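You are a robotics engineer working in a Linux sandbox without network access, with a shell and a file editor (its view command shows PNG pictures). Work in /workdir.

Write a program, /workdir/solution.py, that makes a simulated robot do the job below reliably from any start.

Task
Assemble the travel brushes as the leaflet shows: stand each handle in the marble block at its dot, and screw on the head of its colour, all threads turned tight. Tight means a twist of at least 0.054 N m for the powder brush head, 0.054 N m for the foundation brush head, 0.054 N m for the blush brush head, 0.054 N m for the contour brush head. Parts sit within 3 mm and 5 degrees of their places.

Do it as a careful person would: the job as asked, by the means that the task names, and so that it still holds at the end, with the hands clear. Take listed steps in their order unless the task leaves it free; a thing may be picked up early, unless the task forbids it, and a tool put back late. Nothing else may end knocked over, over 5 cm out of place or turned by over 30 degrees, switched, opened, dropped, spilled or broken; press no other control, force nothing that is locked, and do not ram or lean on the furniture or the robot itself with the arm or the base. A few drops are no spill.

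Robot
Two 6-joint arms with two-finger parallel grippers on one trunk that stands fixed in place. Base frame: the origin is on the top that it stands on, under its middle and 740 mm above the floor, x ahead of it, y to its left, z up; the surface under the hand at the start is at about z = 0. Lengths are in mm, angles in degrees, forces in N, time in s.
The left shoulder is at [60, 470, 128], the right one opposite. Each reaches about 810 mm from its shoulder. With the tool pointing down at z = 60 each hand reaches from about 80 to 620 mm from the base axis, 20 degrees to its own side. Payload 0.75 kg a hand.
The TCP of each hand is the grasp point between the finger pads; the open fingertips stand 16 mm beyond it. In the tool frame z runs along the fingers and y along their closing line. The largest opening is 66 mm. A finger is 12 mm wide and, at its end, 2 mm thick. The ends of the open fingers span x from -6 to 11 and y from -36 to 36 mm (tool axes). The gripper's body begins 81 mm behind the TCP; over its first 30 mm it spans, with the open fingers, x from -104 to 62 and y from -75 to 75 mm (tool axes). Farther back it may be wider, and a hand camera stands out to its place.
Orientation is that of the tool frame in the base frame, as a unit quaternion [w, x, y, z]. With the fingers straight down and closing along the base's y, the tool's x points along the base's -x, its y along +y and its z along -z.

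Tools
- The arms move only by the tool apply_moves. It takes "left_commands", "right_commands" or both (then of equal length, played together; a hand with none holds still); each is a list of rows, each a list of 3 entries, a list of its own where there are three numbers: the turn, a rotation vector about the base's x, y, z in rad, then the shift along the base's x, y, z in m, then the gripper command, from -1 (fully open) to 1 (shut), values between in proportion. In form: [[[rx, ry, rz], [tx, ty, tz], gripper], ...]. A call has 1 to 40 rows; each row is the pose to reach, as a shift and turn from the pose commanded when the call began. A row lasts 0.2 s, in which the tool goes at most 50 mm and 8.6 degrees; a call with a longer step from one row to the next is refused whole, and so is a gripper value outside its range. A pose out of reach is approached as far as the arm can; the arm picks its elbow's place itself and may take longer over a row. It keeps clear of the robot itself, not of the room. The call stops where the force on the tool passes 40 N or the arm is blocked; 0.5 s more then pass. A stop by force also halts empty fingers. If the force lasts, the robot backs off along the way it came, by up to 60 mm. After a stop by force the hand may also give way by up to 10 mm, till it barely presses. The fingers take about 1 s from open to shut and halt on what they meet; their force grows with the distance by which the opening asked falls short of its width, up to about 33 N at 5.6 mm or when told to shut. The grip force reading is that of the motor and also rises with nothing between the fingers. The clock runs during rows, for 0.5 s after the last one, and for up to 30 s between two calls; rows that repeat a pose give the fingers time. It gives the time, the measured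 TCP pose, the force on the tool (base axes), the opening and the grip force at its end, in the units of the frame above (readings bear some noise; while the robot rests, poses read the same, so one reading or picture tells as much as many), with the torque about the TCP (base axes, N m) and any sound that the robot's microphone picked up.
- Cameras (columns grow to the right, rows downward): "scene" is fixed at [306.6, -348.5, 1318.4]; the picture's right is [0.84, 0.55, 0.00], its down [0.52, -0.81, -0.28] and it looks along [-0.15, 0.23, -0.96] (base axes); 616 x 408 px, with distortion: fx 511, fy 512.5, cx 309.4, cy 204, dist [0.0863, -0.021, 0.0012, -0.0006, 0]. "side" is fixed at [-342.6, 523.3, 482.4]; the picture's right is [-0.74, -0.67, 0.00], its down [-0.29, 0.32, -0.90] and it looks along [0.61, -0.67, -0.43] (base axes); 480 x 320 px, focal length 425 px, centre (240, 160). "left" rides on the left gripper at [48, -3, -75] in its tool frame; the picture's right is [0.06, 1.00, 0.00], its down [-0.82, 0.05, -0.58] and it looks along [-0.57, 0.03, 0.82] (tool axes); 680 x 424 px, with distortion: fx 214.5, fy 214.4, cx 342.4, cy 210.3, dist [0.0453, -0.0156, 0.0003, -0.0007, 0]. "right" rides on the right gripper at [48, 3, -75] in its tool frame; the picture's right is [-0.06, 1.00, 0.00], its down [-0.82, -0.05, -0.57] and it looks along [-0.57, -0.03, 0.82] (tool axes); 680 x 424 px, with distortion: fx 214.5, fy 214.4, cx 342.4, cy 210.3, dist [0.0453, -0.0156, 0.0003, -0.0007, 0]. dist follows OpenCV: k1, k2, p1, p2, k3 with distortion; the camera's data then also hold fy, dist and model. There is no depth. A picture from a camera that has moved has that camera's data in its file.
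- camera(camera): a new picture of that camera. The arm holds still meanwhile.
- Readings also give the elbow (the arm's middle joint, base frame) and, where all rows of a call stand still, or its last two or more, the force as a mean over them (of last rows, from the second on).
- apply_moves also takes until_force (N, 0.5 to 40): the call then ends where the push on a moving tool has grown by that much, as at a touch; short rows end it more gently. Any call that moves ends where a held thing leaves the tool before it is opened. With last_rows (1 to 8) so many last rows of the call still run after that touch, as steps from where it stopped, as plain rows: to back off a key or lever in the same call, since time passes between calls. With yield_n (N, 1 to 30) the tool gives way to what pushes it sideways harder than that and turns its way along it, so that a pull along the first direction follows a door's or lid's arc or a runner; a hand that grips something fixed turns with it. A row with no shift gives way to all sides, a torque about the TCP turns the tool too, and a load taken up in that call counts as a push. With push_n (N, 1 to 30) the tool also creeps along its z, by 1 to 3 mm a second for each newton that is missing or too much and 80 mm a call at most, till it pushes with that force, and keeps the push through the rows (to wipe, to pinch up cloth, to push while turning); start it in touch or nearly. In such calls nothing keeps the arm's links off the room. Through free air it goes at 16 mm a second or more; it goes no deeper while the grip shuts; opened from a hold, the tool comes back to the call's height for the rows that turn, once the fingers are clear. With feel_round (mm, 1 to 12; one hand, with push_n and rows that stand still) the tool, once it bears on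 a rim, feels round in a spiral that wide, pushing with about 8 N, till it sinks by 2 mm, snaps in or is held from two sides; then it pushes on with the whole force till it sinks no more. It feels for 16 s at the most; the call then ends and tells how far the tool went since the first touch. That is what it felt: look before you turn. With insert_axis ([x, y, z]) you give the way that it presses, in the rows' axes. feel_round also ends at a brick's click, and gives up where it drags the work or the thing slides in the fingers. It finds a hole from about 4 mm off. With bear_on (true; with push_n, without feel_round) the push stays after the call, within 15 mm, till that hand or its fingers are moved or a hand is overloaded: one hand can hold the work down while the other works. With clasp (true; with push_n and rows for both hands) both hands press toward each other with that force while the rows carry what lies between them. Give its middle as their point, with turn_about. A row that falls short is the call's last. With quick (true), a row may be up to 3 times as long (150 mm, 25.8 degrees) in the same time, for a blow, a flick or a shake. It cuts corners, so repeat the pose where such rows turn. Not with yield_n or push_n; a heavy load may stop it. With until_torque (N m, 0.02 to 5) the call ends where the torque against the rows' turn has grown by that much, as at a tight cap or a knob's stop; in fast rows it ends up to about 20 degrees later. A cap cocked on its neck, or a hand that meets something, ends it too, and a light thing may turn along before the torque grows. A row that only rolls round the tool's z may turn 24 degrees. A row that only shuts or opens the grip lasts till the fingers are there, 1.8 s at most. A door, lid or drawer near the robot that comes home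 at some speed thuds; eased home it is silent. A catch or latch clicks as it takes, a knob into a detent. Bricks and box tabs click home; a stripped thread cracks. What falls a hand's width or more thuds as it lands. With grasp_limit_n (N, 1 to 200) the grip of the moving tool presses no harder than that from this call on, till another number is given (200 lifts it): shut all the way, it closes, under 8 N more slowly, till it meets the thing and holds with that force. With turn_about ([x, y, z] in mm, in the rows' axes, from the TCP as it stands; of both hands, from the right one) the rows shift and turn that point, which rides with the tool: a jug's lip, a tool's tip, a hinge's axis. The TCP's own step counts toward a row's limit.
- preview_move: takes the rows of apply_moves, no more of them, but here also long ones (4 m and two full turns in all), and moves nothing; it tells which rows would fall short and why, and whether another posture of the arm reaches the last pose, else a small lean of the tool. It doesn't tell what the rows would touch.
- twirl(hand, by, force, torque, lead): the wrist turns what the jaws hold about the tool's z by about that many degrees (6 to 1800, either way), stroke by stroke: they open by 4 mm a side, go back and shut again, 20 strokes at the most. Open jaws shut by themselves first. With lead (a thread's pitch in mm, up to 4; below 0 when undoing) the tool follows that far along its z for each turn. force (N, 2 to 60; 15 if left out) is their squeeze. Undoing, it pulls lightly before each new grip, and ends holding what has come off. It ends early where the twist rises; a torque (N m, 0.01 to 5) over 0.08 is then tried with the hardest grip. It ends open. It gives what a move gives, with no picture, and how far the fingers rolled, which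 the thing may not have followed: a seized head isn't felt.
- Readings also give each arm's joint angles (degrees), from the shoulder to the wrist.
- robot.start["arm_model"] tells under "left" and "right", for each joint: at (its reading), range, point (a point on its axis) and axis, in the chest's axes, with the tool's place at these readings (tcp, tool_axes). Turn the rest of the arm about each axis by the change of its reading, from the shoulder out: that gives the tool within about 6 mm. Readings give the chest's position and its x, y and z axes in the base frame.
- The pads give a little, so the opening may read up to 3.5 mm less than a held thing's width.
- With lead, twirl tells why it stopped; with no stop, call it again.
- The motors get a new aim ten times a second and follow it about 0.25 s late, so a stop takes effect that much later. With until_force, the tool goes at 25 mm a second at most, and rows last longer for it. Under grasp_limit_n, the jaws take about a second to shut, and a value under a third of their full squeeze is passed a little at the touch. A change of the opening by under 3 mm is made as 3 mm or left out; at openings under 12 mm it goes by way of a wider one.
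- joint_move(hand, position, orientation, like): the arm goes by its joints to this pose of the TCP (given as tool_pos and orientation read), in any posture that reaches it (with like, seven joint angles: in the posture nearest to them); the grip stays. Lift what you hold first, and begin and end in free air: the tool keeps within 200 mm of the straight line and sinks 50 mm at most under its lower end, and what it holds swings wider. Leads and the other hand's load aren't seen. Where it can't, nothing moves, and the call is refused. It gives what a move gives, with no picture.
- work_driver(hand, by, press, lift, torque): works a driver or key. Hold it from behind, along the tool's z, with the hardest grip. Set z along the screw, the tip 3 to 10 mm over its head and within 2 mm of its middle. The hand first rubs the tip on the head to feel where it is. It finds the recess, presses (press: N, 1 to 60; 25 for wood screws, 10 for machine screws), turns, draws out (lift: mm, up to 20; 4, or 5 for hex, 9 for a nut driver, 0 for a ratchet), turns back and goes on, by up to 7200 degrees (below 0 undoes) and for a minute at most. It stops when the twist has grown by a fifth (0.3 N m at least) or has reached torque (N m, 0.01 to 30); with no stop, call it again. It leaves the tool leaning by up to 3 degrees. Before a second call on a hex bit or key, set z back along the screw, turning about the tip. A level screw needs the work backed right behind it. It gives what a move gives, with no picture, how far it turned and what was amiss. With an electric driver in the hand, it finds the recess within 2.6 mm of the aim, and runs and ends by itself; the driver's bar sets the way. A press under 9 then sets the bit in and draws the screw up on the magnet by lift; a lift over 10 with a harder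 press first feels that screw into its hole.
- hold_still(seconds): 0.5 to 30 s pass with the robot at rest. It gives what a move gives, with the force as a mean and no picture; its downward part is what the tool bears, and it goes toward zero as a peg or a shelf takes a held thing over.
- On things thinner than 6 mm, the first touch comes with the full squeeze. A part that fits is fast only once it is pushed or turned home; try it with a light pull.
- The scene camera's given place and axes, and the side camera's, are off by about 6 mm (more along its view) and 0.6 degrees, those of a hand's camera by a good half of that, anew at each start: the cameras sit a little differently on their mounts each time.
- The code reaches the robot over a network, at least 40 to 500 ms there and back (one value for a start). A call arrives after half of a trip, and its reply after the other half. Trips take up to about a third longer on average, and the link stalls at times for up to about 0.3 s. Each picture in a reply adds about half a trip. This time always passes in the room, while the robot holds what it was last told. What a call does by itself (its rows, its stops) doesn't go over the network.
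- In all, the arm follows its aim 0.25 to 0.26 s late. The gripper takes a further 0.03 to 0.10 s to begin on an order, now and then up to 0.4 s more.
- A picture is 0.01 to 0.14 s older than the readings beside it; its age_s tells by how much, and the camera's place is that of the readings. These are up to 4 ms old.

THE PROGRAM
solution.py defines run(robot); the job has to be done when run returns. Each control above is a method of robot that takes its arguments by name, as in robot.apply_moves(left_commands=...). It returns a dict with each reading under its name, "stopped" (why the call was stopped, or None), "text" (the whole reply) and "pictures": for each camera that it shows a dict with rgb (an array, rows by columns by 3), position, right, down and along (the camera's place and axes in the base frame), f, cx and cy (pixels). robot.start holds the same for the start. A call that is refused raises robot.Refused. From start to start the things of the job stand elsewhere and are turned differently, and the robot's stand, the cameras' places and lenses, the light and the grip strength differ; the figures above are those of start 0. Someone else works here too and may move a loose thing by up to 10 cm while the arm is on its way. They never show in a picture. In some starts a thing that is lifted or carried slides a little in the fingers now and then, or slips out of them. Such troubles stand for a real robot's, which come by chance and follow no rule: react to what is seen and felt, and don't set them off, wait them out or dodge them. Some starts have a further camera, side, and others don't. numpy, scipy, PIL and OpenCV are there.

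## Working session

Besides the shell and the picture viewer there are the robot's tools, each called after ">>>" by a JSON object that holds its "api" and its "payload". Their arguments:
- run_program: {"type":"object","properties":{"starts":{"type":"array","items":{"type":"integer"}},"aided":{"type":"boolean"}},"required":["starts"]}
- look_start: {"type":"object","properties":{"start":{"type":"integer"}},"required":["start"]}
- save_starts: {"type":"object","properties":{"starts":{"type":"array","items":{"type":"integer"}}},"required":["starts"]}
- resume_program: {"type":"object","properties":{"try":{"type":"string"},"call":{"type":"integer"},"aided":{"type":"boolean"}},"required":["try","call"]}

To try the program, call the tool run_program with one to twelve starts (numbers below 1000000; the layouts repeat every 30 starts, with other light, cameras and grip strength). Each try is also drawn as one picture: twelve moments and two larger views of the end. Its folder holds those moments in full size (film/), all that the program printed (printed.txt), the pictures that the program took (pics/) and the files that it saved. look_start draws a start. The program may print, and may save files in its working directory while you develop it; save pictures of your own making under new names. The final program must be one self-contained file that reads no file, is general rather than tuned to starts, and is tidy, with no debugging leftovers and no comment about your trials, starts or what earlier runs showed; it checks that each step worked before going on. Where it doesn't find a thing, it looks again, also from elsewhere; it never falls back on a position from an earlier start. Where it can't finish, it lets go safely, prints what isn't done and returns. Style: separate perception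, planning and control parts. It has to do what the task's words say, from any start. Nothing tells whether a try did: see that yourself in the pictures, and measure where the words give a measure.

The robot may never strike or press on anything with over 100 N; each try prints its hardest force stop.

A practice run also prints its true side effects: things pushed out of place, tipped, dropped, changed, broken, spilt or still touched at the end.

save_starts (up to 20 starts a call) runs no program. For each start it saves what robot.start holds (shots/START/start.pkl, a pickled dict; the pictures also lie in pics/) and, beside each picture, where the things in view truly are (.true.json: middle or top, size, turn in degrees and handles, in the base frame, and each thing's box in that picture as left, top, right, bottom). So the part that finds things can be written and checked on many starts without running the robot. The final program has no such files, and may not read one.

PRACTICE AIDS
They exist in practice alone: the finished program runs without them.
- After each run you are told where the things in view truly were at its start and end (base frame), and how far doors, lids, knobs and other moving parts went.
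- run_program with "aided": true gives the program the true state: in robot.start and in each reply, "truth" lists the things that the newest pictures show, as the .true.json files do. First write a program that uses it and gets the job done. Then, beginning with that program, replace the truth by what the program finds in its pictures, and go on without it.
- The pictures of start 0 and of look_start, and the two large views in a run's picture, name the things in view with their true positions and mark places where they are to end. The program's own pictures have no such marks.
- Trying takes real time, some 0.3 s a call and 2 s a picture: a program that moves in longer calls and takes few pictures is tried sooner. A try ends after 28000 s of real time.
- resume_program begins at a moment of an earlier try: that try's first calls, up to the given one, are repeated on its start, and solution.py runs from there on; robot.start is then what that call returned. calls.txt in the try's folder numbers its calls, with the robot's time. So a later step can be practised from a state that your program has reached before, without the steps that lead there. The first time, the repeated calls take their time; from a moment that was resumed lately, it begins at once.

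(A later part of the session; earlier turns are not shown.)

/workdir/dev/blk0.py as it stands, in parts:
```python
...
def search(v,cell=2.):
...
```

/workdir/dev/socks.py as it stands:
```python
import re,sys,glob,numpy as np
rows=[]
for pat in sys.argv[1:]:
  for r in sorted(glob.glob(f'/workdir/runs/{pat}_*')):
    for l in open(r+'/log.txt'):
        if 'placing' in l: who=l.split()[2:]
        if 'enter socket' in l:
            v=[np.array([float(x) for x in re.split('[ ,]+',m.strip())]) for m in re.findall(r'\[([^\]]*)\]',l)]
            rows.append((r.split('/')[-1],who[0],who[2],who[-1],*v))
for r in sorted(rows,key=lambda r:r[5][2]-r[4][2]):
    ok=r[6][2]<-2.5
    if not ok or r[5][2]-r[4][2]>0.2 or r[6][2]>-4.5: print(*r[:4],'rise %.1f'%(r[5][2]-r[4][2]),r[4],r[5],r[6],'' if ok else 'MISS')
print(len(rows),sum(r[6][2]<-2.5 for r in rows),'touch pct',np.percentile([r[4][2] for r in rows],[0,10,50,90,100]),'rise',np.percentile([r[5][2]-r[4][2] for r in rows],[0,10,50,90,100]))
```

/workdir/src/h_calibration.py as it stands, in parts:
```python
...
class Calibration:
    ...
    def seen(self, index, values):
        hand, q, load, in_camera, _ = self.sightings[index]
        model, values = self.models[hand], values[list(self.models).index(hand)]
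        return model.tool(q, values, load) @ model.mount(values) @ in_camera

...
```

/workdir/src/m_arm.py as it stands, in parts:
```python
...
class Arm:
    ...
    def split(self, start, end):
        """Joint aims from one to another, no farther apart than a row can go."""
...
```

>>> {"api": "run_program", "payload": {"starts": [56,43,58,51,60,61,62,63,64,65,66,67], "aided": true}}

```text
start 56: the program ran to its end; ended at 1109 s after 557 calls; force stops 0; side effects: none; picture: runs/031_start56/film.png
truly, at the start (base frame, mm): marble block middle [205.0, -41.0, 18.0], turned -32.0 degrees; pink brush handle middle [246.0, 190.0, 19.0], turned -91.0 degrees; teal brush handle middle [248.0, 280.0, 19.0], turned -91.0 degrees; black brush handle middle [245.0, 145.0, 19.0], turned -91.0 degrees; purple brush handle middle [247.0, 235.0, 19.0], turned -91.0 degrees; powder brush head middle [301.0, -305.0, 33.0], turned -92.0 degrees; foundation brush head middle [233.0, -224.0, 30.0], turned -92.0 degrees; blush brush head middle [303.0, -225.0, 29.0], turned -92.0 degrees; contour brush head middle [231.0, -303.0, 26.0], turned -92.0 degrees; leaflet middle [495.0, -176.0, 133.0], turned -92.0 degrees; handle tray middle [248.0, 212.0, 6.0], turned -91.0 degrees; brush head tray middle [267.0, -264.0, 6.0], turned -92.0 degrees; lilac pyjama shorts middle [289.0, 474.0, 34.0], its own corners (two of the hem, then the upper outer ends) [[279.0, 428.0, 1.0], [408.0, 437.0, 1.0], [407.0, 541.0, 5.0], [259.0, 567.0, 2.0]], the middle of its top edge [365.0, 494.0, 1.0], 18% lying open
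truly, at the end (base frame, mm): marble block middle [205.0, -40.0, 18.0], turned -32.0 degrees; pink brush handle middle [126.0, 9.0, 51.0], turned 147.0 degrees; teal brush handle middle [179.0, -24.0, 51.0], turned 146.0 degrees; black brush handle middle [231.0, -57.0, 51.0], turned 146.0 degrees; purple brush handle middle [284.0, -89.0, 51.0], turned 146.0 degrees; powder brush head middle [126.0, 9.0, 115.0], turned -64.0 degrees; foundation brush head middle [179.0, -24.0, 112.0], turned -104.0 degrees; blush brush head middle [231.0, -57.0, 111.0], turned -103.0 degrees; contour brush head middle [284.0, -89.0, 108.0], turned -95.0 degrees; lilac pyjama shorts middle [289.0, 474.0, 34.0], its own corners (two of the hem, then the upper outer ends) [[279.0, 428.0, 1.0], [408.0, 437.0, 1.0], [407.0, 541.0, 5.0], [259.0, 567.0, 2.0]], the middle of its top edge [365.0, 494.0, 1.0], 18% lying open; brush head tray middle [265.0, -267.0, 6.0], turned -92.0 degrees; leaflet middle [495.0, -176.0, 133.0], turned -92.0 degrees; handle tray middle [248.0, 212.0, 6.0], turned -91.0 degrees
All four brushes are assembled.

start 43: the program ran to its end; ended at 982 s after 560 calls; force stops 0; side effects: none; picture: runs/031_start43/film.png
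truly, at the start (base frame, mm): marble block middle [272.0, 22.0, 18.0], turned 171.0 degrees; pink brush handle middle [299.0, 282.0, 19.0], turned -94.0 degrees; teal brush handle middle [305.0, 372.0, 19.0], turned -94.0 degrees; black brush handle middle [296.0, 237.0, 19.0], turned -94.0 degrees; purple brush handle middle [302.0, 327.0, 19.0], turned -94.0 degrees; powder brush head middle [348.0, -188.0, 33.0], turned -87.0 degrees; foundation brush head middle [275.0, -111.0, 30.0], turned -87.0 degrees; blush brush head middle [345.0, -108.0, 29.0], turned -87.0 degrees; contour brush head middle [278.0, -191.0, 26.0], turned -87.0 degrees; leaflet middle [517.0, 20.0, 133.0], turned -87.0 degrees; brush head tray middle [312.0, -150.0, 6.0], turned -87.0 degrees; handle tray middle [302.0, 304.0, 6.0], turned -94.0 degrees
truly, at the end (base frame, mm): marble block middle [273.0, 22.0, 18.0], turned 171.0 degrees; pink brush handle middle [364.0, 8.0, 51.0], turned 169.0 degrees; teal brush handle middle [303.0, 18.0, 51.0], turned 169.0 degrees; black brush handle middle [242.0, 27.0, 51.0], turned 169.0 degrees; purple brush handle middle [181.0, 36.0, 51.0], turned 169.0 degrees; powder brush head middle [364.0, 8.0, 115.0], turned -57.0 degrees; foundation brush head middle [303.0, 18.0, 112.0], turned -71.0 degrees; blush brush head middle [242.0, 27.0, 111.0], turned -39.0 degrees; contour brush head middle [181.0, 36.0, 108.0], turned -71.0 degrees; handle tray middle [302.0, 304.0, 6.0], turned -94.0 degrees; lilac pyjama shorts middle [339.0, 574.0, 34.0], its own corners (two of the hem, then the upper outer ends) [[329.0, 528.0, 1.0], [458.0, 537.0, 1.0], [457.0, 641.0, 5.0], [309.0, 667.0, 2.0]], the middle of its top edge [415.0, 594.0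, 1.0], 18% lying open; brush head tray middle [311.0, -151.0, 6.0], turned -88.0 degrees; leaflet middle [517.0, 20.0, 133.0], turned -87.0 degrees
All four brushes are assembled.

start 58: the program ran to its end; ended at 1421 s after 748 calls; force stops 0; side effects: none; picture: runs/031_start58/film.png
truly, at the start (base frame, mm): marble block middle [205.0, 106.0, 18.0], turned 4.0 degrees; pink brush handle middle [235.0, 294.0, 19.0], turned -88.0 degrees; teal brush handle middle [231.0, 384.0, 19.0], turned -88.0 degrees; black brush handle middle [237.0, 249.0, 19.0], turned -88.0 degrees; purple brush handle middle [233.0, 339.0, 19.0], turned -88.0 degrees; powder brush head middle [295.0, -245.0, 33.0], turned -85.0 degrees; foundation brush head middle [218.0, -171.0, 30.0], turned -85.0 degrees; blush brush head middle [288.0, -165.0, 29.0], turned -85.0 degrees; contour brush head middle [225.0, -251.0, 26.0], turned -85.0 degrees; brush head tray middle [257.0, -208.0, 6.0], turned -85.0 degrees; leaflet middle [549.0, 83.0, 133.0], turned -92.0 degrees; handle tray middle [235.0, 317.0, 6.0], turned -88.0 degrees; lilac pyjama shorts middle [289.0, 574.0, 34.0], its own corners (two of the hem, then the upper outer ends) [[279.0, 528.0, 1.0], [408.0, 537.0, 1.0], [407.0, 642.0, 5.0], [259.0, 667.0, 2.0]], the middle of its top edge [365.0, 594.0, 1.0], 18% lying open
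truly, at the end (base frame, mm): marble block middle [205.0, 106.0, 18.0], turned 4.0 degrees; pink brush handle middle [112.0, 100.0, 51.0], turned -177.0 degrees; teal brush handle middle [174.0, 104.0, 51.0], turned -178.0 degrees; black brush handle middle [236.0, 108.0, 51.0], turned 1.0 degrees; purple brush handle middle [298.0, 112.0, 51.0], turned 1.0 degrees; powder brush head middle [112.0, 100.0, 115.0], turned -53.0 degrees; foundation brush head middle [174.0, 104.0, 112.0], turned 109.0 degrees; blush brush head middle [236.0, 108.0, 111.0], turned -26.0 degrees; contour brush head middle [298.0, 112.0, 108.0], turned 123.0 degrees; handle tray middle [236.0, 317.0, 6.0], turned -88.0 degrees; brush head tray middle [255.0, -210.0, 6.0], turned -85.0 degrees; lilac pyjama shorts middle [289.0, 574.0, 34.0], its own corners (two of the hem, then the upper outer ends) [[279.0, 528.0, 1.0], [408.0, 537.0, 1.0], [407.0, 642.0, 5.0], [259.0, 667.0, 2.0]], the middle of its top edge [365.0, 594.0, 1.0], 18% lying open; leaflet middle [549.0, 83.0, 133.0], turned -92.0 degrees
All four brushes are assembled.

start 51: the program ran to its end; ended at 954 s after 519 calls; force stops 0; side effects: none; picture: runs/031_start51/film.png
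truly, at the start (base frame, mm): marble block middle [229.0, -47.0, 18.0], turned -92.0 degrees; pink brush handle middle [215.0, 194.0, 19.0], turned -91.0 degrees; teal brush handle middle [217.0, 284.0, 19.0], turned -91.0 degrees; black brush handle middle [214.0, 149.0, 19.0], turned -91.0 degrees; purple brush handle middle [216.0, 239.0, 19.0], turned -91.0 degrees; powder brush head middle [294.0, -315.0, 33.0], turned -90.0 degrees; foundation brush head middle [225.0, -234.0, 30.0], turned -90.0 degrees; blush brush head middle [295.0, -235.0, 29.0], turned -90.0 degrees; contour brush head middle [224.0, -314.0, 26.0], turned -90.0 degrees; brush head tray middle [259.0, -275.0, 6.0], turned -90.0 degrees; handle tray middle [217.0, 217.0, 6.0], turned -91.0 degrees; leaflet middle [541.0, -12.0, 133.0], turned -100.0 degrees; lilac pyjama shorts middle [289.0, 474.0, 34.0], its own corners (two of the hem, then the upper outer ends) [[279.0, 428.0, 1.0], [408.0, 437.0, 1.0], [407.0, 541.0, 5.0], [259.0, 567.0, 2.0]], the middle of its top edge [365.0, 494.0, 1.0], 18% lying open
truly, at the end (base frame, mm): marble block middle [230.0, -47.0, 18.0], turned -92.0 degrees; pink brush handle middle [232.0, 46.0, 51.0], turned 86.0 degrees; teal brush handle middle [231.0, -16.0, 51.0], turned 86.0 degrees; black brush handle middle [229.0, -78.0, 51.0], turned 85.0 degrees; purple brush handle middle [227.0, -140.0, 51.0], turned 86.0 degrees; powder brush head middle [232.0, 46.0, 115.0], turned -124.0 degrees; foundation brush head middle [231.0, -16.0, 112.0], turned -155.0 degrees; blush brush head middle [229.0, -78.0, 111.0], turned -159.0 degrees; contour brush head middle [227.0, -140.0, 108.0], turned -155.0 degrees; lilac pyjama shorts middle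 [289.0, 474.0, 34.0], its own corners (two of the hem, then the upper outer ends) [[279.0, 428.0, 1.0], [408.0, 437.0, 1.0], [407.0, 541.0, 5.0], [259.0, 567.0, 2.0]], the middle of its top edge [365.0, 494.0, 1.0], 18% lying open; brush head tray middle [259.0, -276.0, 6.0], turned -90.0 degrees; handle tray middle [217.0, 217.0, 6.0], turned -91.0 degrees; leaflet middle [541.0, -12.0, 133.0], turned -100.0 degrees
All four brushes are assembled.

start 60: the program ran to its end; ended at 983 s after 567 calls; force stops 0; side effects: none; picture: runs/031_start60/film.png
truly, at the start (base frame, mm): marble block middle [242.0, 30.0, 18.0], turned 1.0 degrees; pink brush handle middle [210.0, 181.0, 19.0], turned -75.0 degrees; teal brush handle middle [186.0, 268.0, 19.0], turned -75.0 degrees; black brush handle middle [221.0, 138.0, 19.0], turned -75.0 degrees; purple brush handle middle [198.0, 224.0, 19.0], turned -75.0 degrees; powder brush head middle [290.0, -361.0, 33.0], turned -91.0 degrees; foundation brush head middle [222.0, -279.0, 30.0], turned -91.0 degrees; blush brush head middle [292.0, -281.0, 29.0], turned -91.0 degrees; contour brush head middle [220.0, -359.0, 26.0], turned -91.0 degrees; leaflet middle [506.0, -124.0, 133.0], turned -84.0 degrees; handle tray middle [205.0, 203.0, 6.0], turned -75.0 degrees; brush head tray middle [256.0, -320.0, 6.0], turned -91.0 degrees; lilac pyjama shorts middle [289.0, 474.0, 34.0], its own corners (two of the hem, then the upper outer ends) [[279.0, 428.0, 1.0], [408.0, 437.0, 1.0], [407.0, 542.0, 5.0], [259.0, 567.0, 2.0]], the middle of its top edge [365.0, 494.0, 1.0], 18% lying open
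truly, at the end (base frame, mm): marble block middle [242.0, 30.0, 18.0], turned 1.0 degrees; pink brush handle middle [149.0, 29.0, 51.0], turned 178.0 degrees; teal brush handle middle [211.0, 30.0, 51.0], turned 178.0 degrees; black brush handle middle [273.0, 30.0, 51.0], turned 178.0 degrees; purple brush handle middle [335.0, 31.0, 51.0], turned 179.0 degrees; powder brush head middle [149.0, 29.0, 115.0], turned -33.0 degrees; foundation brush head middle [211.0, 30.0, 112.0], turned -63.0 degrees; blush brush head middle [273.0, 30.0, 111.0], turned 8.0 degrees; contour brush head middle [335.0, 31.0, 108.0], turned 40.0 degrees; lilac pyjama shorts middle [289.0, 474.0, 34.0], its own corners (two of the hem, then the upper outer ends) [[279.0, 428.0, 1.0], [408.0, 437.0, 1.0], [407.0, 542.0, 5.0], [259.0, 567.0, 2.0]], the middle of its top edge [365.0, 494.0, 1.0], 18% lying open; brush head tray middle [254.0, -320.0, 6.0], turned -91.0 degrees; handle tray middle [205.0, 203.0, 6.0], turned -75.0 degrees; leaflet middle [506.0, -124.0, 133.0], turned -84.0 degrees
All four brushes are assembled.

start 61: the program ran to its end; ended at 907 s after 529 calls; force stops 0; side effects: none; picture: runs/031_start61/film.png
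truly, at the start (base frame, mm): marble block middle [252.0, -60.0, 18.0], turned 108.0 degrees; pink brush handle middle [275.0, 193.0, 19.0], turned -80.0 degrees; teal brush handle middle [260.0, 282.0, 19.0], turned -80.0 degrees; black brush handle middle [283.0, 149.0, 19.0], turned -80.0 degrees; purple brush handle middle [267.0, 238.0, 19.0], turned -80.0 degrees; powder brush head middle [354.0, -323.0, 33.0], turned -87.0 degrees; foundation brush head middle [281.0, -246.0, 30.0], turned -87.0 degrees; blush brush head middle [351.0, -243.0, 29.0], turned -87.0 degrees; contour brush head middle [285.0, -326.0, 26.0], turned -87.0 degrees; leaflet middle [526.0, -160.0, 133.0], turned -87.0 degrees; brush head tray middle [318.0, -285.0, 6.0], turned -87.0 degrees; handle tray middle [273.0, 216.0, 6.0], turned -80.0 degrees; lilac pyjama shorts middle [339.0, 474.0, 34.0], its own corners (two of the hem, then the upper outer ends) [[329.0, 428.0, 1.0], [458.0, 437.0, 1.0], [457.0, 541.0, 5.0], [309.0, 567.0, 2.0]], the middle of its top edge [415.0, 494.0, 1.0], 18% lying open
truly, at the end (base frame, mm): marble block middle [252.0, -60.0, 18.0], turned 108.0 degrees; pink brush handle middle [280.0, -149.0, 51.0], turned -75.0 degrees; teal brush handle middle [261.0, -90.0, 51.0], turned -75.0 degrees; black brush handle middle [243.0, -30.0, 51.0], turned -75.0 degrees; purple brush handle middle [224.0, 29.0, 51.0], turned 105.0 degrees; powder brush head middle [280.0, -149.0, 115.0], turned 78.0 degrees; foundation brush head middle [261.0, -90.0, 112.0], turned 45.0 degrees; blush brush head middle [243.0, -30.0, 111.0], turned 79.0 degrees; contour brush head middle [224.0, 29.0, 108.0], turned 78.0 degrees; lilac pyjama shorts middle [339.0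, 474.0, 34.0], its own corners (two of the hem, then the upper outer ends) [[329.0, 428.0, 1.0], [458.0, 437.0, 1.0], [457.0, 541.0, 5.0], [309.0, 567.0, 2.0]], the middle of its top edge [415.0, 494.0, 1.0], 18% lying open; brush head tray middle [317.0, -286.0, 6.0], turned -87.0 degrees; handle tray middle [273.0, 216.0, 6.0], turned -80.0 degrees; leaflet middle [526.0, -160.0, 133.0], turned -87.0 degrees
All four brushes are assembled.

start 62: the program ran to its end; ended at 1152 s after 705 calls; force stops 0; side effects: none; picture: runs/031_start62/film.png
truly, at the start (base frame, mm): marble block middle [252.0, -50.0, 18.0], turned -30.0 degrees; pink brush handle middle [257.0, 190.0, 19.0], turned -71.0 degrees; teal brush handle middle [228.0, 275.0, 19.0], turned -71.0 degrees; black brush handle middle [271.0, 147.0, 19.0], turned -71.0 degrees; purple brush handle middle [243.0, 232.0, 19.0], turned -71.0 degrees; powder brush head middle [335.0, -354.0, 33.0], turned -92.0 degrees; foundation brush head middle [268.0, -271.0, 30.0], turned -92.0 degrees; blush brush head middle [338.0, -274.0, 29.0], turned -92.0 degrees; contour brush head middle [265.0, -351.0, 26.0], turned -92.0 degrees; brush head tray middle [301.0, -312.0, 6.0], turned -92.0 degrees; handle tray middle [251.0, 211.0, 6.0], turned -71.0 degrees; leaflet middle [539.0, -116.0, 133.0], turned -76.0 degrees; lilac pyjama shorts middle [339.0, 474.0, 34.0], its own corners (two of the hem, then the upper outer ends) [[329.0, 428.0, 1.0], [458.0, 437.0, 1.0], [457.0, 541.0, 5.0], [309.0, 567.0, 2.0]], the middle of its top edge [415.0, 494.0, 1.0], 18% lying open
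truly, at the end (base frame, mm): marble block middle [252.0, -50.0, 18.0], turned -30.0 degrees; pink brush handle middle [172.0, -3.0, 51.0], turned 147.0 degrees; teal brush handle middle [226.0, -34.0, 51.0], turned 148.0 degrees; black brush handle middle [279.0, -66.0, 51.0], turned 148.0 degrees; purple brush handle middle [333.0, -97.0, 51.0], turned 147.0 degrees; powder brush head middle [172.0, -3.0, 115.0], turned -64.0 degrees; foundation brush head middle [226.0, -34.0, 112.0], turned -95.0 degrees; blush brush head middle [279.0, -66.0, 111.0], turned -64.0 degrees; contour brush head middle [333.0, -97.0, 108.0], turned -64.0 degrees; lilac pyjama shorts middle [339.0, 474.0, 34.0], its own corners (two of the hem, then the upper outer ends) [[329.0, 428.0, 1.0], [458.0, 437.0, 1.0], [457.0, 541.0, 5.0], [309.0, 567.0, 2.0]], the middle of its top edge [415.0, 494.0, 1.0], 18% lying open; brush head tray middle [301.0, -313.0, 6.0], turned -92.0 degrees; handle tray middle [251.0, 211.0, 6.0], turned -71.0 degrees; leaflet middle [539.0, -116.0, 133.0], turned -76.0 degrees
All four brushes are assembled.

start 63: the program ran to its end; ended at 1294 s after 791 calls; force stops 0; side effects: none; picture: runs/031_start63/film.png
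truly, at the start (base frame, mm): marble block middle [206.0, 140.0, 18.0], turned -179.0 degrees; pink brush handle middle [215.0, 282.0, 19.0], turned -84.0 degrees; teal brush handle middle [206.0, 372.0, 19.0], turned -84.0 degrees; black brush handle middle [220.0, 237.0, 19.0], turned -84.0 degrees; purple brush handle middle [211.0, 327.0, 19.0], turned -84.0 degrees; powder brush head middle [293.0, -266.0, 33.0], turned -81.0 degrees; foundation brush head middle [211.0, -199.0, 30.0], turned -81.0 degrees; blush brush head middle [280.0, -187.0, 29.0], turned -81.0 degrees; contour brush head middle [224.0, -278.0, 26.0], turned -81.0 degrees; handle tray middle [215.0, 305.0, 6.0], turned -84.0 degrees; brush head tray middle [252.0, -232.0, 6.0], turned -81.0 degrees; lilac pyjama shorts middle [289.0, 574.0, 34.0], its own corners (two of the hem, then the upper outer ends) [[279.0, 528.0, 1.0], [408.0, 537.0, 1.0], [407.0, 641.0, 5.0], [259.0, 667.0, 2.0]], the middle of its top edge [365.0, 594.0, 1.0], 18% lying open
truly, at the end (base frame, mm): marble block middle [206.0, 139.0, 18.0], turned -179.0 degrees; pink brush handle middle [299.0, 141.0, 51.0], turned -180.0 degrees; teal brush handle middle [237.0, 140.0, 51.0], turned 179.0 degrees; black brush handle middle [175.0, 139.0, 51.0], turned 179.0 degrees; purple brush handle middle [113.0, 137.0, 51.0], turned 179.0 degrees; powder brush head middle [299.0, 141.0, 115.0], turned -35.0 degrees; foundation brush head middle [237.0, 140.0, 112.0], turned -69.0 degrees; blush brush head middle [175.0, 139.0, 111.0], turned -69.0 degrees; contour brush head middle [113.0, 137.0, 108.0], turned -69.0 degrees; handle tray middle [215.0, 305.0, 6.0], turned -84.0 degrees; brush head tray middle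 [250.0, -235.0, 6.0], turned -81.0 degrees; lilac pyjama shorts middle [289.0, 574.0, 34.0], its own corners (two of the hem, then the upper outer ends) [[279.0, 528.0, 1.0], [408.0, 537.0, 1.0], [407.0, 641.0, 5.0], [259.0, 667.0, 2.0]], the middle of its top edge [365.0, 594.0, 1.0], 18% lying open; leaflet middle [531.0, -35.0, 133.0], turned -88.0 degrees
All four brushes are assembled.

start 64: the program ran to its end; ended at 933 s after 579 calls; force stops 0; side effects: none; picture: runs/031_start64/film.png
truly, at the start (base frame, mm): marble block middle [269.0, -60.0, 18.0], turned -64.0 degrees; pink brush handle middle [200.0, 175.0, 19.0], turned -79.0 degrees; teal brush handle middle [183.0, 263.0, 19.0], turned -79.0 degrees; black brush handle middle [209.0, 130.0, 19.0], turned -79.0 degrees; purple brush handle middle [192.0, 219.0, 19.0], turned -79.0 degrees; powder brush head middle [280.0, -330.0, 33.0], turned -88.0 degrees; foundation brush head middle [207.0, -253.0, 30.0], turned -88.0 degrees; blush brush head middle [277.0, -250.0, 29.0], turned -88.0 degrees; contour brush head middle [210.0, -333.0, 26.0], turned -88.0 degrees; leaflet middle [486.0, -183.0, 133.0], turned -83.0 degrees; brush head tray middle [243.0, -291.0, 6.0], turned -88.0 degrees; handle tray middle [197.0, 197.0, 6.0], turned -79.0 degrees
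truly, at the end (base frame, mm): marble block middle [269.0, -59.0, 18.0], turned -64.0 degrees; pink brush handle middle [228.0, 24.0, 51.0], turned 114.0 degrees; teal brush handle middle [256.0, -31.0, 51.0], turned 115.0 degrees; black brush handle middle [283.0, -87.0, 51.0], turned 114.0 degrees; purple brush handle middle [310.0, -143.0, 51.0], turned 114.0 degrees; powder brush head middle [228.0, 24.0, 115.0], turned -95.0 degrees; foundation brush head middle [256.0, -31.0, 112.0], turned -124.0 degrees; blush brush head middle [283.0, -87.0, 111.0], turned -64.0 degrees; contour brush head middle [310.0, -143.0, 108.0], turned -92.0 degrees; lilac pyjama shorts middle [289.0, 474.0, 34.0], its own corners (two of the hem, then the upper outer ends) [[279.0, 428.0, 1.0], [408.0, 437.0, 1.0], [407.0, 542.0, 5.0], [259.0, 567.0, 2.0]], the middle of its top edge [365.0, 494.0, 1.0], 18% lying open; brush head tray middle [241.0, -295.0, 6.0], turned -88.0 degrees; leaflet middle [486.0, -183.0, 133.0], turned -83.0 degrees; handle tray middle [197.0, 197.0, 6.0], turned -79.0 degrees
All four brushes are assembled.

start 65: the program ran to its end; ended at 927 s after 559 calls; force stops 0; side effects: none; picture: runs/031_start65/film.png
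truly, at the start (base frame, mm): marble block middle [283.0, -25.0, 18.0], turned 41.0 degrees; pink brush handle middle [265.0, 245.0, 19.0], turned -88.0 degrees; teal brush handle middle [262.0, 335.0, 19.0], turned -88.0 degrees; black brush handle middle [266.0, 200.0, 19.0], turned -88.0 degrees; purple brush handle middle [264.0, 290.0, 19.0], turned -88.0 degrees; powder brush head middle [351.0, -325.0, 33.0], turned -88.0 degrees; foundation brush head middle [279.0, -246.0, 30.0], turned -88.0 degrees; blush brush head middle [349.0, -245.0, 29.0], turned -88.0 degrees; contour brush head middle [281.0, -326.0, 26.0], turned -88.0 degrees; brush head tray middle [315.0, -286.0, 6.0], turned -88.0 degrees; handle tray middle [266.0, 267.0, 6.0], turned -88.0 degrees; leaflet middle [562.0, 14.0, 133.0], turned -80.0 degrees; lilac pyjama shorts middle [339.0, 524.0, 34.0], its own corners (two of the hem, then the upper outer ends) [[329.0, 478.0, 1.0], [458.0, 487.0, 1.0], [457.0, 591.0, 5.0], [309.0, 617.0, 2.0]], the middle of its top edge [415.0, 544.0, 1.0], 18% lying open
truly, at the end (base frame, mm): marble block middle [284.0, -25.0, 18.0], turned 41.0 degrees; pink brush handle middle [213.0, -85.0, 51.0], turned -142.0 degrees; teal brush handle middle [260.0, -45.0, 51.0], turned -142.0 degrees; black brush handle middle [307.0, -4.0, 51.0], turned -142.0 degrees; purple brush handle middle [354.0, 36.0, 51.0], turned -142.0 degrees; powder brush head middle [213.0, -85.0, 115.0], turned 10.0 degrees; foundation brush head middle [260.0, -45.0, 112.0], turned 18.0 degrees; blush brush head middle [307.0, -4.0, 111.0], turned 10.0 degrees; contour brush head middle [354.0, 36.0, 108.0], turned 53.0 degrees; brush head tray middle [312.0, -288.0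, 6.0], turned -88.0 degrees; lilac pyjama shorts middle [339.0, 524.0, 34.0], its own corners (two of the hem, then the upper outer ends) [[329.0, 478.0, 1.0], [458.0, 487.0, 1.0], [457.0, 591.0, 5.0], [309.0, 617.0, 2.0]], the middle of its top edge [415.0, 544.0, 1.0], 18% lying open; handle tray middle [266.0, 267.0, 6.0], turned -88.0 degrees; leaflet middle [562.0, 14.0, 133.0], turned -80.0 degrees
All four brushes are assembled.

start 66: the program ran to its end; ended at 1116 s after 575 calls; force stops 0; side effects: none; picture: runs/031_start66/film.png
truly, at the start (base frame, mm): marble block middle [223.0, 38.0, 18.0], turned 72.0 degrees; pink brush handle middle [208.0, 289.0, 19.0], turned -107.0 degrees; teal brush handle middle [234.0, 375.0, 19.0], turned -107.0 degrees; black brush handle middle [195.0, 246.0, 19.0], turned -107.0 degrees; purple brush handle middle [221.0, 332.0, 19.0], turned -107.0 degrees; powder brush head middle [285.0, -230.0, 33.0], turned -90.0 degrees; foundation brush head middle [215.0, -150.0, 30.0], turned -90.0 degrees; blush brush head middle [285.0, -150.0, 29.0], turned -90.0 degrees; contour brush head middle [215.0, -230.0, 26.0], turned -90.0 degrees; leaflet middle [482.0, 43.0, 133.0], turned -79.0 degrees; handle tray middle [216.0, 310.0, 6.0], turned -107.0 degrees; brush head tray middle [250.0, -190.0, 6.0], turned -90.0 degrees; lilac pyjama shorts middle [289.0, 574.0, 34.0], its own corners (two of the hem, then the upper outer ends) [[279.0, 528.0, 1.0], [408.0, 537.0, 1.0], [407.0, 641.0, 5.0], [259.0, 667.0, 2.0]], the middle of its top edge [365.0, 594.0, 1.0], 18% lying open
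truly, at the end (base frame, mm): marble block middle [223.0, 38.0, 18.0], turned 72.0 degrees; pink brush handle middle [194.0, -50.0, 51.0], turned -110.0 degrees; teal brush handle middle [213.0, 9.0, 51.0], turned -110.0 degrees; black brush handle middle [232.0, 68.0, 51.0], turned -111.0 degrees; purple brush handle middle [252.0, 127.0, 51.0], turned 69.0 degrees; powder brush head middle [194.0, -50.0, 115.0], turned 9.0 degrees; foundation brush head middle [213.0, 9.0, 112.0], turned 9.0 degrees; blush brush head middle [232.0, 68.0, 111.0], turned 173.0 degrees; contour brush head middle [252.0, 127.0, 108.0], turned -25.0 degrees; handle tray middle [216.0, 310.0, 6.0], turned -107.0 degrees; lilac pyjama shorts middle [289.0, 574.0, 34.0], its own corners (two of the hem, then the upper outer ends) [[279.0, 528.0, 1.0], [408.0, 537.0, 1.0], [407.0, 641.0, 5.0], [259.0, 667.0, 2.0]], the middle of its top edge [365.0, 594.0, 1.0], 18% lying open; brush head tray middle [250.0, -191.0, 6.0], turned -90.0 degrees; leaflet middle [482.0, 43.0, 133.0], turned -79.0 degrees
All four brushes are assembled.

start 67: the program ran to its end; ended at 947 s after 543 calls; force stops 0; side effects: none; picture: runs/031_start67/film.png
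truly, at the start (base frame, mm): marble block middle [227.0, -28.0, 18.0], turned -173.0 degrees; pink brush handle middle [209.0, 185.0, 19.0], turned -86.0 degrees; teal brush handle middle [203.0, 275.0, 19.0], turned -86.0 degrees; black brush handle middle [212.0, 140.0, 19.0], turned -86.0 degrees; purple brush handle middle [206.0, 230.0, 19.0], turned -86.0 degrees; powder brush head middle [296.0, -328.0, 33.0], turned -94.0 degrees; foundation brush head middle [232.0, -244.0, 30.0], turned -94.0 degrees; blush brush head middle [302.0, -248.0, 29.0], turned -94.0 degrees; contour brush head middle [227.0, -324.0, 26.0], turned -94.0 degrees; brush head tray middle [264.0, -286.0, 6.0], turned -94.0 degrees; handle tray middle [209.0, 207.0, 6.0], turned -86.0 degrees; leaflet middle [504.0, -28.0, 133.0], turned -101.0 degrees; lilac pyjama shorts middle [289.0, 474.0, 34.0], its own corners (two of the hem, then the upper outer ends) [[279.0, 428.0, 1.0], [408.0, 437.0, 1.0], [407.0, 542.0, 5.0], [259.0, 567.0, 2.0]], the middle of its top edge [365.0, 494.0, 1.0], 18% lying open
truly, at the end (base frame, mm): marble block middle [227.0, -28.0, 18.0], turned -174.0 degrees; pink brush handle middle [319.0, -17.0, 51.0], turned -175.0 degrees; teal brush handle middle [258.0, -24.0, 51.0], turned 5.0 degrees; black brush handle middle [196.0, -31.0, 51.0], turned 4.0 degrees; purple brush handle middle [134.0, -38.0, 51.0], turned -176.0 degrees; powder brush head middle [319.0, -17.0, 115.0], turned 154.0 degrees; foundation brush head middle [258.0, -24.0, 112.0], turned 119.0 degrees; blush brush head middle [196.0, -31.0, 111.0], turned 150.0 degrees; contour brush head middle [134.0, -38.0, 108.0], turned -30.0 degrees; lilac pyjama shorts middle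 [289.0, 474.0, 34.0], its own corners (two of the hem, then the upper outer ends) [[279.0, 428.0, 1.0], [408.0, 437.0, 1.0], [407.0, 542.0, 5.0], [259.0, 567.0, 2.0]], the middle of its top edge [365.0, 494.0, 1.0], 18% lying open; brush head tray middle [264.0, -286.0, 6.0], turned -94.0 degrees; handle tray middle [209.0, 207.0, 6.0], turned -86.0 degrees; leaflet middle [504.0, -28.0, 133.0], turned -101.0 degrees
Trouble: no arm can take the black handle where it is.
All four brushes are assembled.
```

```bash
cd /workdir; cp -r src old/src_031; python3 dev/socks.py 031 | tail -12; cat > dev/stats.py <<'E'
import re,sys,glob,numpy as np
np.set_printoptions(precision=2,suppress=True,linewidth=200)
def vecs(l): return [np.array([float(x) for x in re.split('[ ,]+',m.strip())]) for m in re.findall(r'\[([^\]]*)\]',l)]
res=[];sunk=[];seen=[];tries=[]
for pat in sys.argv[1:]:
  for r in sorted(glob.glob(f'/workdir/runs/{pat}_*')):
    n=0; name=r.split('/')[-1]; seq=[]
    for l in open(r+'/log.txt'):
        if ' placing' in l: who=' '.join(l.split()[2:6]); n=0
        if ' resisting' in l: res.append((float(l.split()[-1]),len(vecs(l)[0]),name,l.split()[0]))
        if ' tip ' in l: seen.append(float(l.split()[-1])); seq=[]
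        if 'enter stud' in l: seq.append(float(l.split()[-1]))
        if 'ENTERED?' in l:
            w=l.split(); n+=1; z=float(w[-1]); mine=w[3]=='True'
            sunk.append((seq[-1],z,mine,name,w[0],seq))
            if mine: tries.append(n)
        if re.search('TROUBLE|STOPPED|SWUNG|REFUSED|Traceback|SLID',l): print(name,l.strip()[:170])
print('resist',np.sort([r[0] for r in res]))
print('seen',np.percentile(seen,[0,10,50,90,100]))
print('tries',np.bincount(tries))
for s in sorted(sunk):
    if 0.9<s[0]<3.2 or s[0]>5.0 or s[1]==91 or s[2]!=(s[1]<91.6): print(s)
E
python3 dev/stats.py 031
```

```text
031_start43 right pink -90.0 rise 0.4 [-1.12  3.36  1.18] [-0.14  0.18  1.59] [-0.24 -1.88 -7.74] 
031_start58 left purple 90.0 rise 0.5 [ 2.64 -4.43  1.42] [-0.61  0.59  1.93] [-1.2  -0.38 -8.32] 
031_start67 right purple -90.0 rise 0.6 [-2.22  2.17  0.93] [-0.78  0.34  1.57] [ 0.07 -0.85 -9.5 ] 
031_start61 right purple -90.0 rise 0.7 [2.   3.8  2.64] [-1.65 -2.62  3.3 ] [ 0.11 -3.67  0.44] MISS
031_start60 right pink 90.0 rise 0.9 [ 1.16 -2.99  0.83] [0.22 0.11 1.74] [ 0.31  0.67 -8.68] 
031_start61 right purple -90.0 rise 0.9 [1.69 2.71 1.17] [0.92 0.28 2.11] [-0.16  0.91 -6.78] 
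031_start56 right black 90.0 rise 1.1 [-1.66 -1.62  1.91] [1.68 2.77 2.99] [0.87 4.42 0.22] MISS
031_start60 right purple 90.0 rise 1.3 [ 1.89 -2.7   1.36] [ 1.04 -0.36  2.68] [ 0.53  0.13 -9.14] 
031_start60 right black 90.0 rise 1.5 [ 1.93 -2.97  2.47] [0.58 1.65 3.97] [1.69 3.24 1.42] MISS
031_start60 right teal 90.0 rise 1.8 [ 1.65 -3.49  1.92] [-0.46  1.85  3.69] [0.72 3.36 1.25] MISS
031_start64 right teal 90.0 rise 1.8 [-2.06 -2.29  2.26] [-0.09  1.23  4.09] [-2.6   2.07  1.44] MISS
56 48 touch pct [0.47  0.85  1.655 2.635 3.79 ] rise [-2.41  -0.95  -0.245  0.925  1.83 ]
031_start43 117  SWUNG 0.58 0.74 0.71
031_start43 182  hold SLID [21.54  0.04 55.46] [-19.44   0.05 -53.9 ] 0.77
031_start43 311  hold SLID [-19.91   0.02   8.5 ] [57.21  0.04  3.13] 0.91
031_start43 335  hold SLID [19.92 -0.05 55.87] [-18.49   0.14 -54.23] 0.75
031_start43 416  hold SLID [-0.13 -0.01 16.57] [ -1.04  -0.05 -57.29] 0.9
031_start43 678  STOPPED left stopped in row 10 (left hand): the torque grew by the amount asked; the commanded pose is now the measured one [-6.5, 8.6, 1.2] [55.79 44.22 44.32  2.08
031_start43 727  hold SLID [ 0.13 -0.09 20.54] [ -1.05   0.08 -57.29] 0.82
031_start43 943  STOPPED right stopped in row 10 (right hand): the torque grew by the amount asked; the commanded pose is now the measured on [3.4, 11.2, 3.6] [ 69.22  37.03  57.3   
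031_start51 81  hold SLID [-20.11  -0.29  10.25] [57.28  0.46 -1.4 ] 0.98
031_start51 360  hold SLID [18.84  0.61 56.64] [-17.97  -0.62 -54.41] 0.77
031_start51 499  STOPPED right stopped in row 10 (right hand): the torque grew by the amount asked; the commanded pose is now the measured on [2.5, 5.8, 4.0] [ 71.33  26.72  75.63  -
031_start51 695  hold SLID [-0.41  0.02 20.51] [  1.35   0.12 -57.28] 0.86
031_start51 773  STOPPED right stopped in row 10 (right hand): the torque grew by the amount asked; the commanded pose is now the measured on [-0.7, -1.5, -0.5] [ 65.8    5.41 106.78
031_start51 837  hold SLID [-0.61  0.24 13.71] [  0.58  -0.03 -57.3 ] 0.73
031_start51 917  STOPPED right stopped in row 10 (right hand): the torque grew by the amount asked; the commanded pose is now the measured on [-2.3, -4.2, 0.2] [ 68.45  15.98  91.78 
031_start56 108  hold SLID [-21.73  -0.17  10.19] [57.29  0.31 -1.19] 0.84
031_start56 126  hold SLID [20.81  0.06 56.24] [-19.25  -0.06 -53.97] 0.84
031_start56 191  hold SLID [-22.86   0.02  10.78] [57.29 -0.01  1.04] 0.86
031_start56 211  hold SLID [21.75  0.32 58.94] [-19.57  -0.19 -53.85] 0.72
031_start56 302  hold SLID [20.84  0.07 56.67] [-19.26  -0.01 -53.96] 0.86
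031_start56 379  hold SLID [-21.15   0.08   8.78] [56.55 -0.2   9.22] 0.92
031_start56 426  hold SLID [20.14 -0.05 55.02] [-16.28  -0.02 -54.94] 0.78
031_start56 458  hold SLID [23.4  -0.02 52.29] [-19.27  -0.05 -53.96] 0.76
031_start56 608  STOPPED right stopped in row 9 (right hand): the torque grew by the amount asked; the commanded pose is now the measured one [-1.9, -8.3, 1.1] [ 75.94  22.67  81.51 
031_start56 714  hold SLID [ 1.39  0.08 17.75] [ -2.36   0.25 -57.25] 0.86
031_start56 926  STOPPED right stopped in row 10 (right hand): the torque grew by the amount asked; the commanded pose is now the measured on [1.8, 5.9, 2.1] [ 60.17  18.54  88.39  -
031_start56 1071  STOPPED right stopped in row 10 (right hand): the torque grew by the amount asked; the commanded pose is now the measured on [-2.5, -4.4, 0.4] [ 68.53  20.1   86.27
031_start58 207  hold SLID [-21.87   0.21  10.46] [57.3   0.06 -0.58] 0.98
031_start58 238  hold SLID [18.22  0.3  55.31] [-18.3   -0.12 -54.3 ] 0.66
031_start58 353  hold SLID [20.7   0.15 60.34] [-19.32   0.17 -53.94] 0.65
031_start58 476  hold SLID [21.35 -0.2  60.82] [-22.52   0.2  -52.69] 0.73
031_start58 631  hold SLID [-0.21  0.28 21.89] [  3.28   0.1  -57.21] 1.0
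031_start58 1056  hold SLID [-2.55  0.16 20.86] [  4.93   0.27 -57.09] 0.97
031_start58 1133  STOPPED left stopped in row 10 (left hand): the torque grew by the amount asked; the commanded pose is now the measured one [-1.9, 2.7, 0.0] [55.59 16.14 91.62  1.0
031_start58 1341  STOPPED left stopped in row 10 (left hand): the torque grew by the amount asked; the commanded pose is now the measured one [0.0, -0.7, 1.2] [63.36 11.02 99.05  1. 
031_start60 78  hold SLID [-21.9    0.12  11.98] [57.28 -0.06 -1.36] 0.9
031_start60 494  STOPPED right stopped in row 10 (right hand): the torque grew by the amount asked; the commanded pose is now the measured on [0.4, 1.8, 0.5] [ 71.86  35.56  59.99   
031_start60 623  STOPPED right stopped in row 10 (right hand): the torque grew by the amount asked; the commanded pose is now the measured on [2.2, 5.3, 3.0] [ 78.48  31.94  66.19   
031_start60 787  STOPPED left stopped in row 10 (left hand): the torque grew by the amount asked; the commanded pose is now the measured one [-6.4, 8.6, -0.2] [55.9  33.45 63.08  4.9
031_start60 837  hold SLID [-1.24  0.11 19.94] [ -0.52   0.04 -57.3 ] 0.92
031_start60 951  STOPPED left stopped in row 10 (left hand): the torque grew by the amount asked; the commanded pose is now the measured one [-1.4, 4.3, -0.4] [62.15 26.65 74.46  4.9
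031_start61 78  hold SLID [-20.2   -0.29  10.97] [57.29  0.65 -0.46] 0.99
031_start61 158  hold SLID [-20.02  -0.03  10.06] [57.3  -0.1  -0.64] 0.96
031_start61 408  hold SLID [ 1.77  0.02 17.4 ] [  2.33  -0.07 -57.25] 1.0
031_start61 617  STOPPED right stopped in row 10 (right hand): the torque grew by the amount asked; the commanded pose is now the measured on [-0.9, -0.9, -0.4] [ 55.51   8.79 102.05
031_start61 746  STOPPED right stopped in row 10 (right hand): the torque grew by the amount asked; the commanded pose is now the measured on [-1.1, -3.7, 1.0] [ 71.91  35.5   60.3  
031_start61 806  hold SLID [ 0.67 -0.02 18.54] [  4.06   0.01 -57.16] 0.97
031_start61 872  STOPPED right stopped in row 10 (right hand): the torque grew by the amount asked; the commanded pose is now the measured on [3.5, 8.2, 4.0] [ 67.5   24.28  79.04   
031_start62 165  hold SLID [-20.58   0.19   6.48] [55.28 -0.49 15.06] 0.77
031_start62 240  hold SLID [-23.25   0.01   8.99] [57.29  0.12 -0.77] 0.81
031_start62 262  hold SLID [20.76  0.19 60.36] [-17.97  -0.06 -54.41] 0.83
031_start62 472  STOPPED right stopped in row 10 (right hand): the torque grew by the amount asked; the commanded pose is now the measured on [1.1, 4.7, 1.8] [ 68.87  22.89  80.83   
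031_start62 585  hold SLID [-0.29  0.1  17.54] [  0.04  -0.18 -57.3 ] 0.93
031_start62 651  STOPPED right stopped in row 10 (right hand): the torque grew by the amount asked; the commanded pose is now the measured on [0.8, 2.8, -0.3] [ 76.41  25.96  76.44  
031_start62 705  STOPPED right stopped in row 3 (right hand): the torque grew by the amount asked; the commanded pose is now the measured one [-2.8, -4.6, -0.2] [  76.31   25.73   75
031_start62 756  STOPPED right stopped in row 3 (right hand): the torque grew by the amount asked; the commanded pose is now the measured one [-1.9, -5.1, 0.6] [  76.27   25.56   76.
031_start62 942  STOPPED right stopped in row 4 (right hand): the torque grew by the amount asked; the commanded pose is now the measured one [-4.8, -8.0, -0.7] [  53.07   21.97   82
031_start62 974  STOPPED right stopped in row 4 (right hand): the torque grew by the amount asked; the commanded pose is now the measured one [1.1, 1.8, 0.0] [  52.71   21.77   82.59
031_start62 1054  hold SLID [ 0.19  0.06 19.13] [ -0.45  -0.02 -57.3 ] 0.97
031_start63 115  hold SLID [18.39 -0.01 58.33] [-17.76   0.04 -54.48] 0.78
031_start63 156  hold SLID [21.59 -0.22 59.53] [-18.67   0.3  -54.17] 0.78
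031_start63 185  hold SLID [-20.09   0.03   8.5 ] [57.3   0.25 -0.2 ] 1.0
031_start63 211  hold SLID [16.99 -0.02 57.66] [-17.77   0.02 -54.47] 0.68
031_start63 226  hold SLID [17.47 -0.1  59.61] [-17.58   0.08 -54.54] 0.65
031_start63 287  hold SLID [-18.61   0.02  13.87] [56.75  0.2  -7.92] 0.96
031_start63 312  hold SLID [18.53 -0.14 55.89] [-17.83   0.01 -54.46] 0.73
031_start63 326  hold SLID [19.48  0.16 57.56] [-17.42  -0.24 -54.59] 0.76
031_start63 423  hold SLID [21.81  0.35 58.85] [-20.    -0.36 -53.69] 0.78
031_start63 731  hold SLID [ 0.16 -0.15 20.  ] [ -0.54  -0.11 -57.3 ] 1.0
031_start63 843  STOPPED left stopped in row 10 (left hand): the torque grew by the amount asked; the commanded pose is now the measured one [-2.7, 3.6, -0.2] [55.52 12.76 96.87 -3.0
031_start63 1006  STOPPED left stopped in row 10 (left hand): the torque grew by the amount asked; the commanded pose is now the measured one [-0.2, -3.1, 2.4] [ 82.33   0.62 112.6  
031_start63 1104  hold SLID [ 0.05  0.02 15.04] [  0.14  -0.01 -57.3 ] 1.0
031_start63 1177  STOPPED left stopped in row 10 (left hand): the torque grew by the amount asked; the commanded pose is now the measured one [0.3, 0.7, -1.0] [ 71.94   3.32 109.13  
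031_start63 1226  STOPPED left stopped in row 4 (left hand): the torque grew by the amount asked; the commanded pose is now the measured one [-1.6, -2.2, 1.2] [ 72.64   3.33 109.31  
031_start64 125  hold SLID [21.33 -0.1  58.41] [-20.67   0.13 -53.44] 0.77
031_start64 477  STOPPED right stopped in row 10 (right hand): the torque grew by the amount asked; the commanded pose is now the measured on [0.3, 3.0, 1.1] [ 65.46  26.62  75.08   
031_start64 529  hold SLID [ 1.25 -0.09 18.89] [  1.31   0.08 -57.28] 0.97
031_start64 600  STOPPED right stopped in row 10 (right hand): the torque grew by the amount asked; the commanded pose is now the measured on [0.2, 0.8, 1.4] [ 71.12  35.13  60.71   
031_start64 760  STOPPED right stopped in row 10 (right hand): the torque grew by the amount asked; the commanded pose is now the measured on [-3.3, -4.0, 0.5] [ 52.    13.25  96.2  
031_start65 241  hold SLID [-22.13   0.03  10.88] [57.28  0.11 -1.32] 0.96
031_start65 269  hold SLID [19.58  0.21 58.62] [-18.76   0.03 -54.14] 0.78
031_start65 356  hold SLID [18.74 -0.11 57.94] [-17.81   0.27 -54.46] 0.82
031_start65 404  hold SLID [-4.32  0.03 19.98] [  3.93  -0.16 -57.16] 0.93
031_start65 616  STOPPED right stopped in row 10 (right hand): the torque grew by the amount asked; the commanded pose is now the measured on [-1.4, -2.8, 0.2] [ 69.17  14.61  94.38 
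031_start65 694  hold SLID [-0.76  0.21 18.5 ] [  0.54  -0.09 -57.3 ] 0.81
031_start65 767  STOPPED left stopped in row 10 (left hand): the torque grew by the amount asked; the commanded pose is now the measured one [3.1, -4.7, 0.9] [56.35 34.44 61.91 -0.01
031_start65 898  STOPPED right stopped in row 10 (right hand): the torque grew by the amount asked; the commanded pose is now the measured on [-0.1, -1.2, -0.4] [ 62.89  37.39  57.26
031_start66 208  hold SLID [20.44 -0.1  54.29] [-18.67   0.15 -54.17] 0.8
031_start66 572  STOPPED right stopped in row 10 (right hand): the torque grew by the amount asked; the commanded pose is now the measured on [1.5, 3.7, 0.5] [ 73.27  30.01  68.99  -
031_start66 712  STOPPED right stopped in row 10 (right hand): the torque grew by the amount asked; the commanded pose is now the measured on [3.1, 7.9, 3.1] [ 73.18  17.64  88.9    
031_start66 883  STOPPED left stopped in row 10 (left hand): the torque grew by the amount asked; the commanded pose is now the measured one [-0.8, 1.6, -0.7] [ 61.74   9.37 100.8   
031_start66 1061  STOPPED left stopped in row 10 (left hand): the torque grew by the amount asked; the commanded pose is now the measured one [-2.2, 5.7, 0.0] [67.96 16.98 89.58 -0.3
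031_start67 313  TROUBLE no arm can take the black handle where it is ['succeeds', 'fit', 'fetch', 'pick_up']
031_start67 356  hold SLID [-23.5    0.12   9.69] [57.3   0.07  0.26] 0.91
031_start67 383  hold SLID [21.41  0.35 56.95] [-18.97  -0.24 -54.07] 0.73
031_start67 522  STOPPED right stopped in row 10 (right hand): the torque grew by the amount asked; the commanded pose is now the measured on [0.9, 3.8, 2.3] [ 65.8   27.01  73.76   
031_start67 910  STOPPED right stopped in row 10 (right hand): the torque grew by the amount asked; the commanded pose is now the measured on [2.3, 4.9, 2.9] [ 72.04  21.03  83.68   
resist [0.02 0.03 0.05 0.06 0.06 0.07 0.07 0.07 0.08 0.08 0.09 0.09 0.09 0.09 0.1  0.1  0.1  0.1  0.1  0.1  0.1  0.11 0.11 0.11 0.11 0.12 0.12 0.12 0.12 0.12 0.13 0.13 0.13 0.13 0.13 0.13 0.14 0.14 0.14
 0.14 0.14 0.14 0.15 0.15 0.15 0.16 0.16 0.16 0.17 0.17 0.18 0.2  0.2 ]
seen [-6.22 -3.92 -2.12 -0.67  1.47]
tries [ 0 44  4]
(0.69, 91.0, False, '031_start56', '703', [0.69])
(0.98, 93.0, False, '031_start43', '408', [0.98])
(1.13, 93.0, False, '031_start64', '686', [1.13])
(1.27, 91.0, False, '031_start58', '1043', [1.27])
(3.02, 90.0, True, '031_start43', '618', [3.02])
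(3.07, 90.0, True, '031_start66', '834', [3.07])
(5.82, 90.0, True, '031_start56', '544', [5.82])
```

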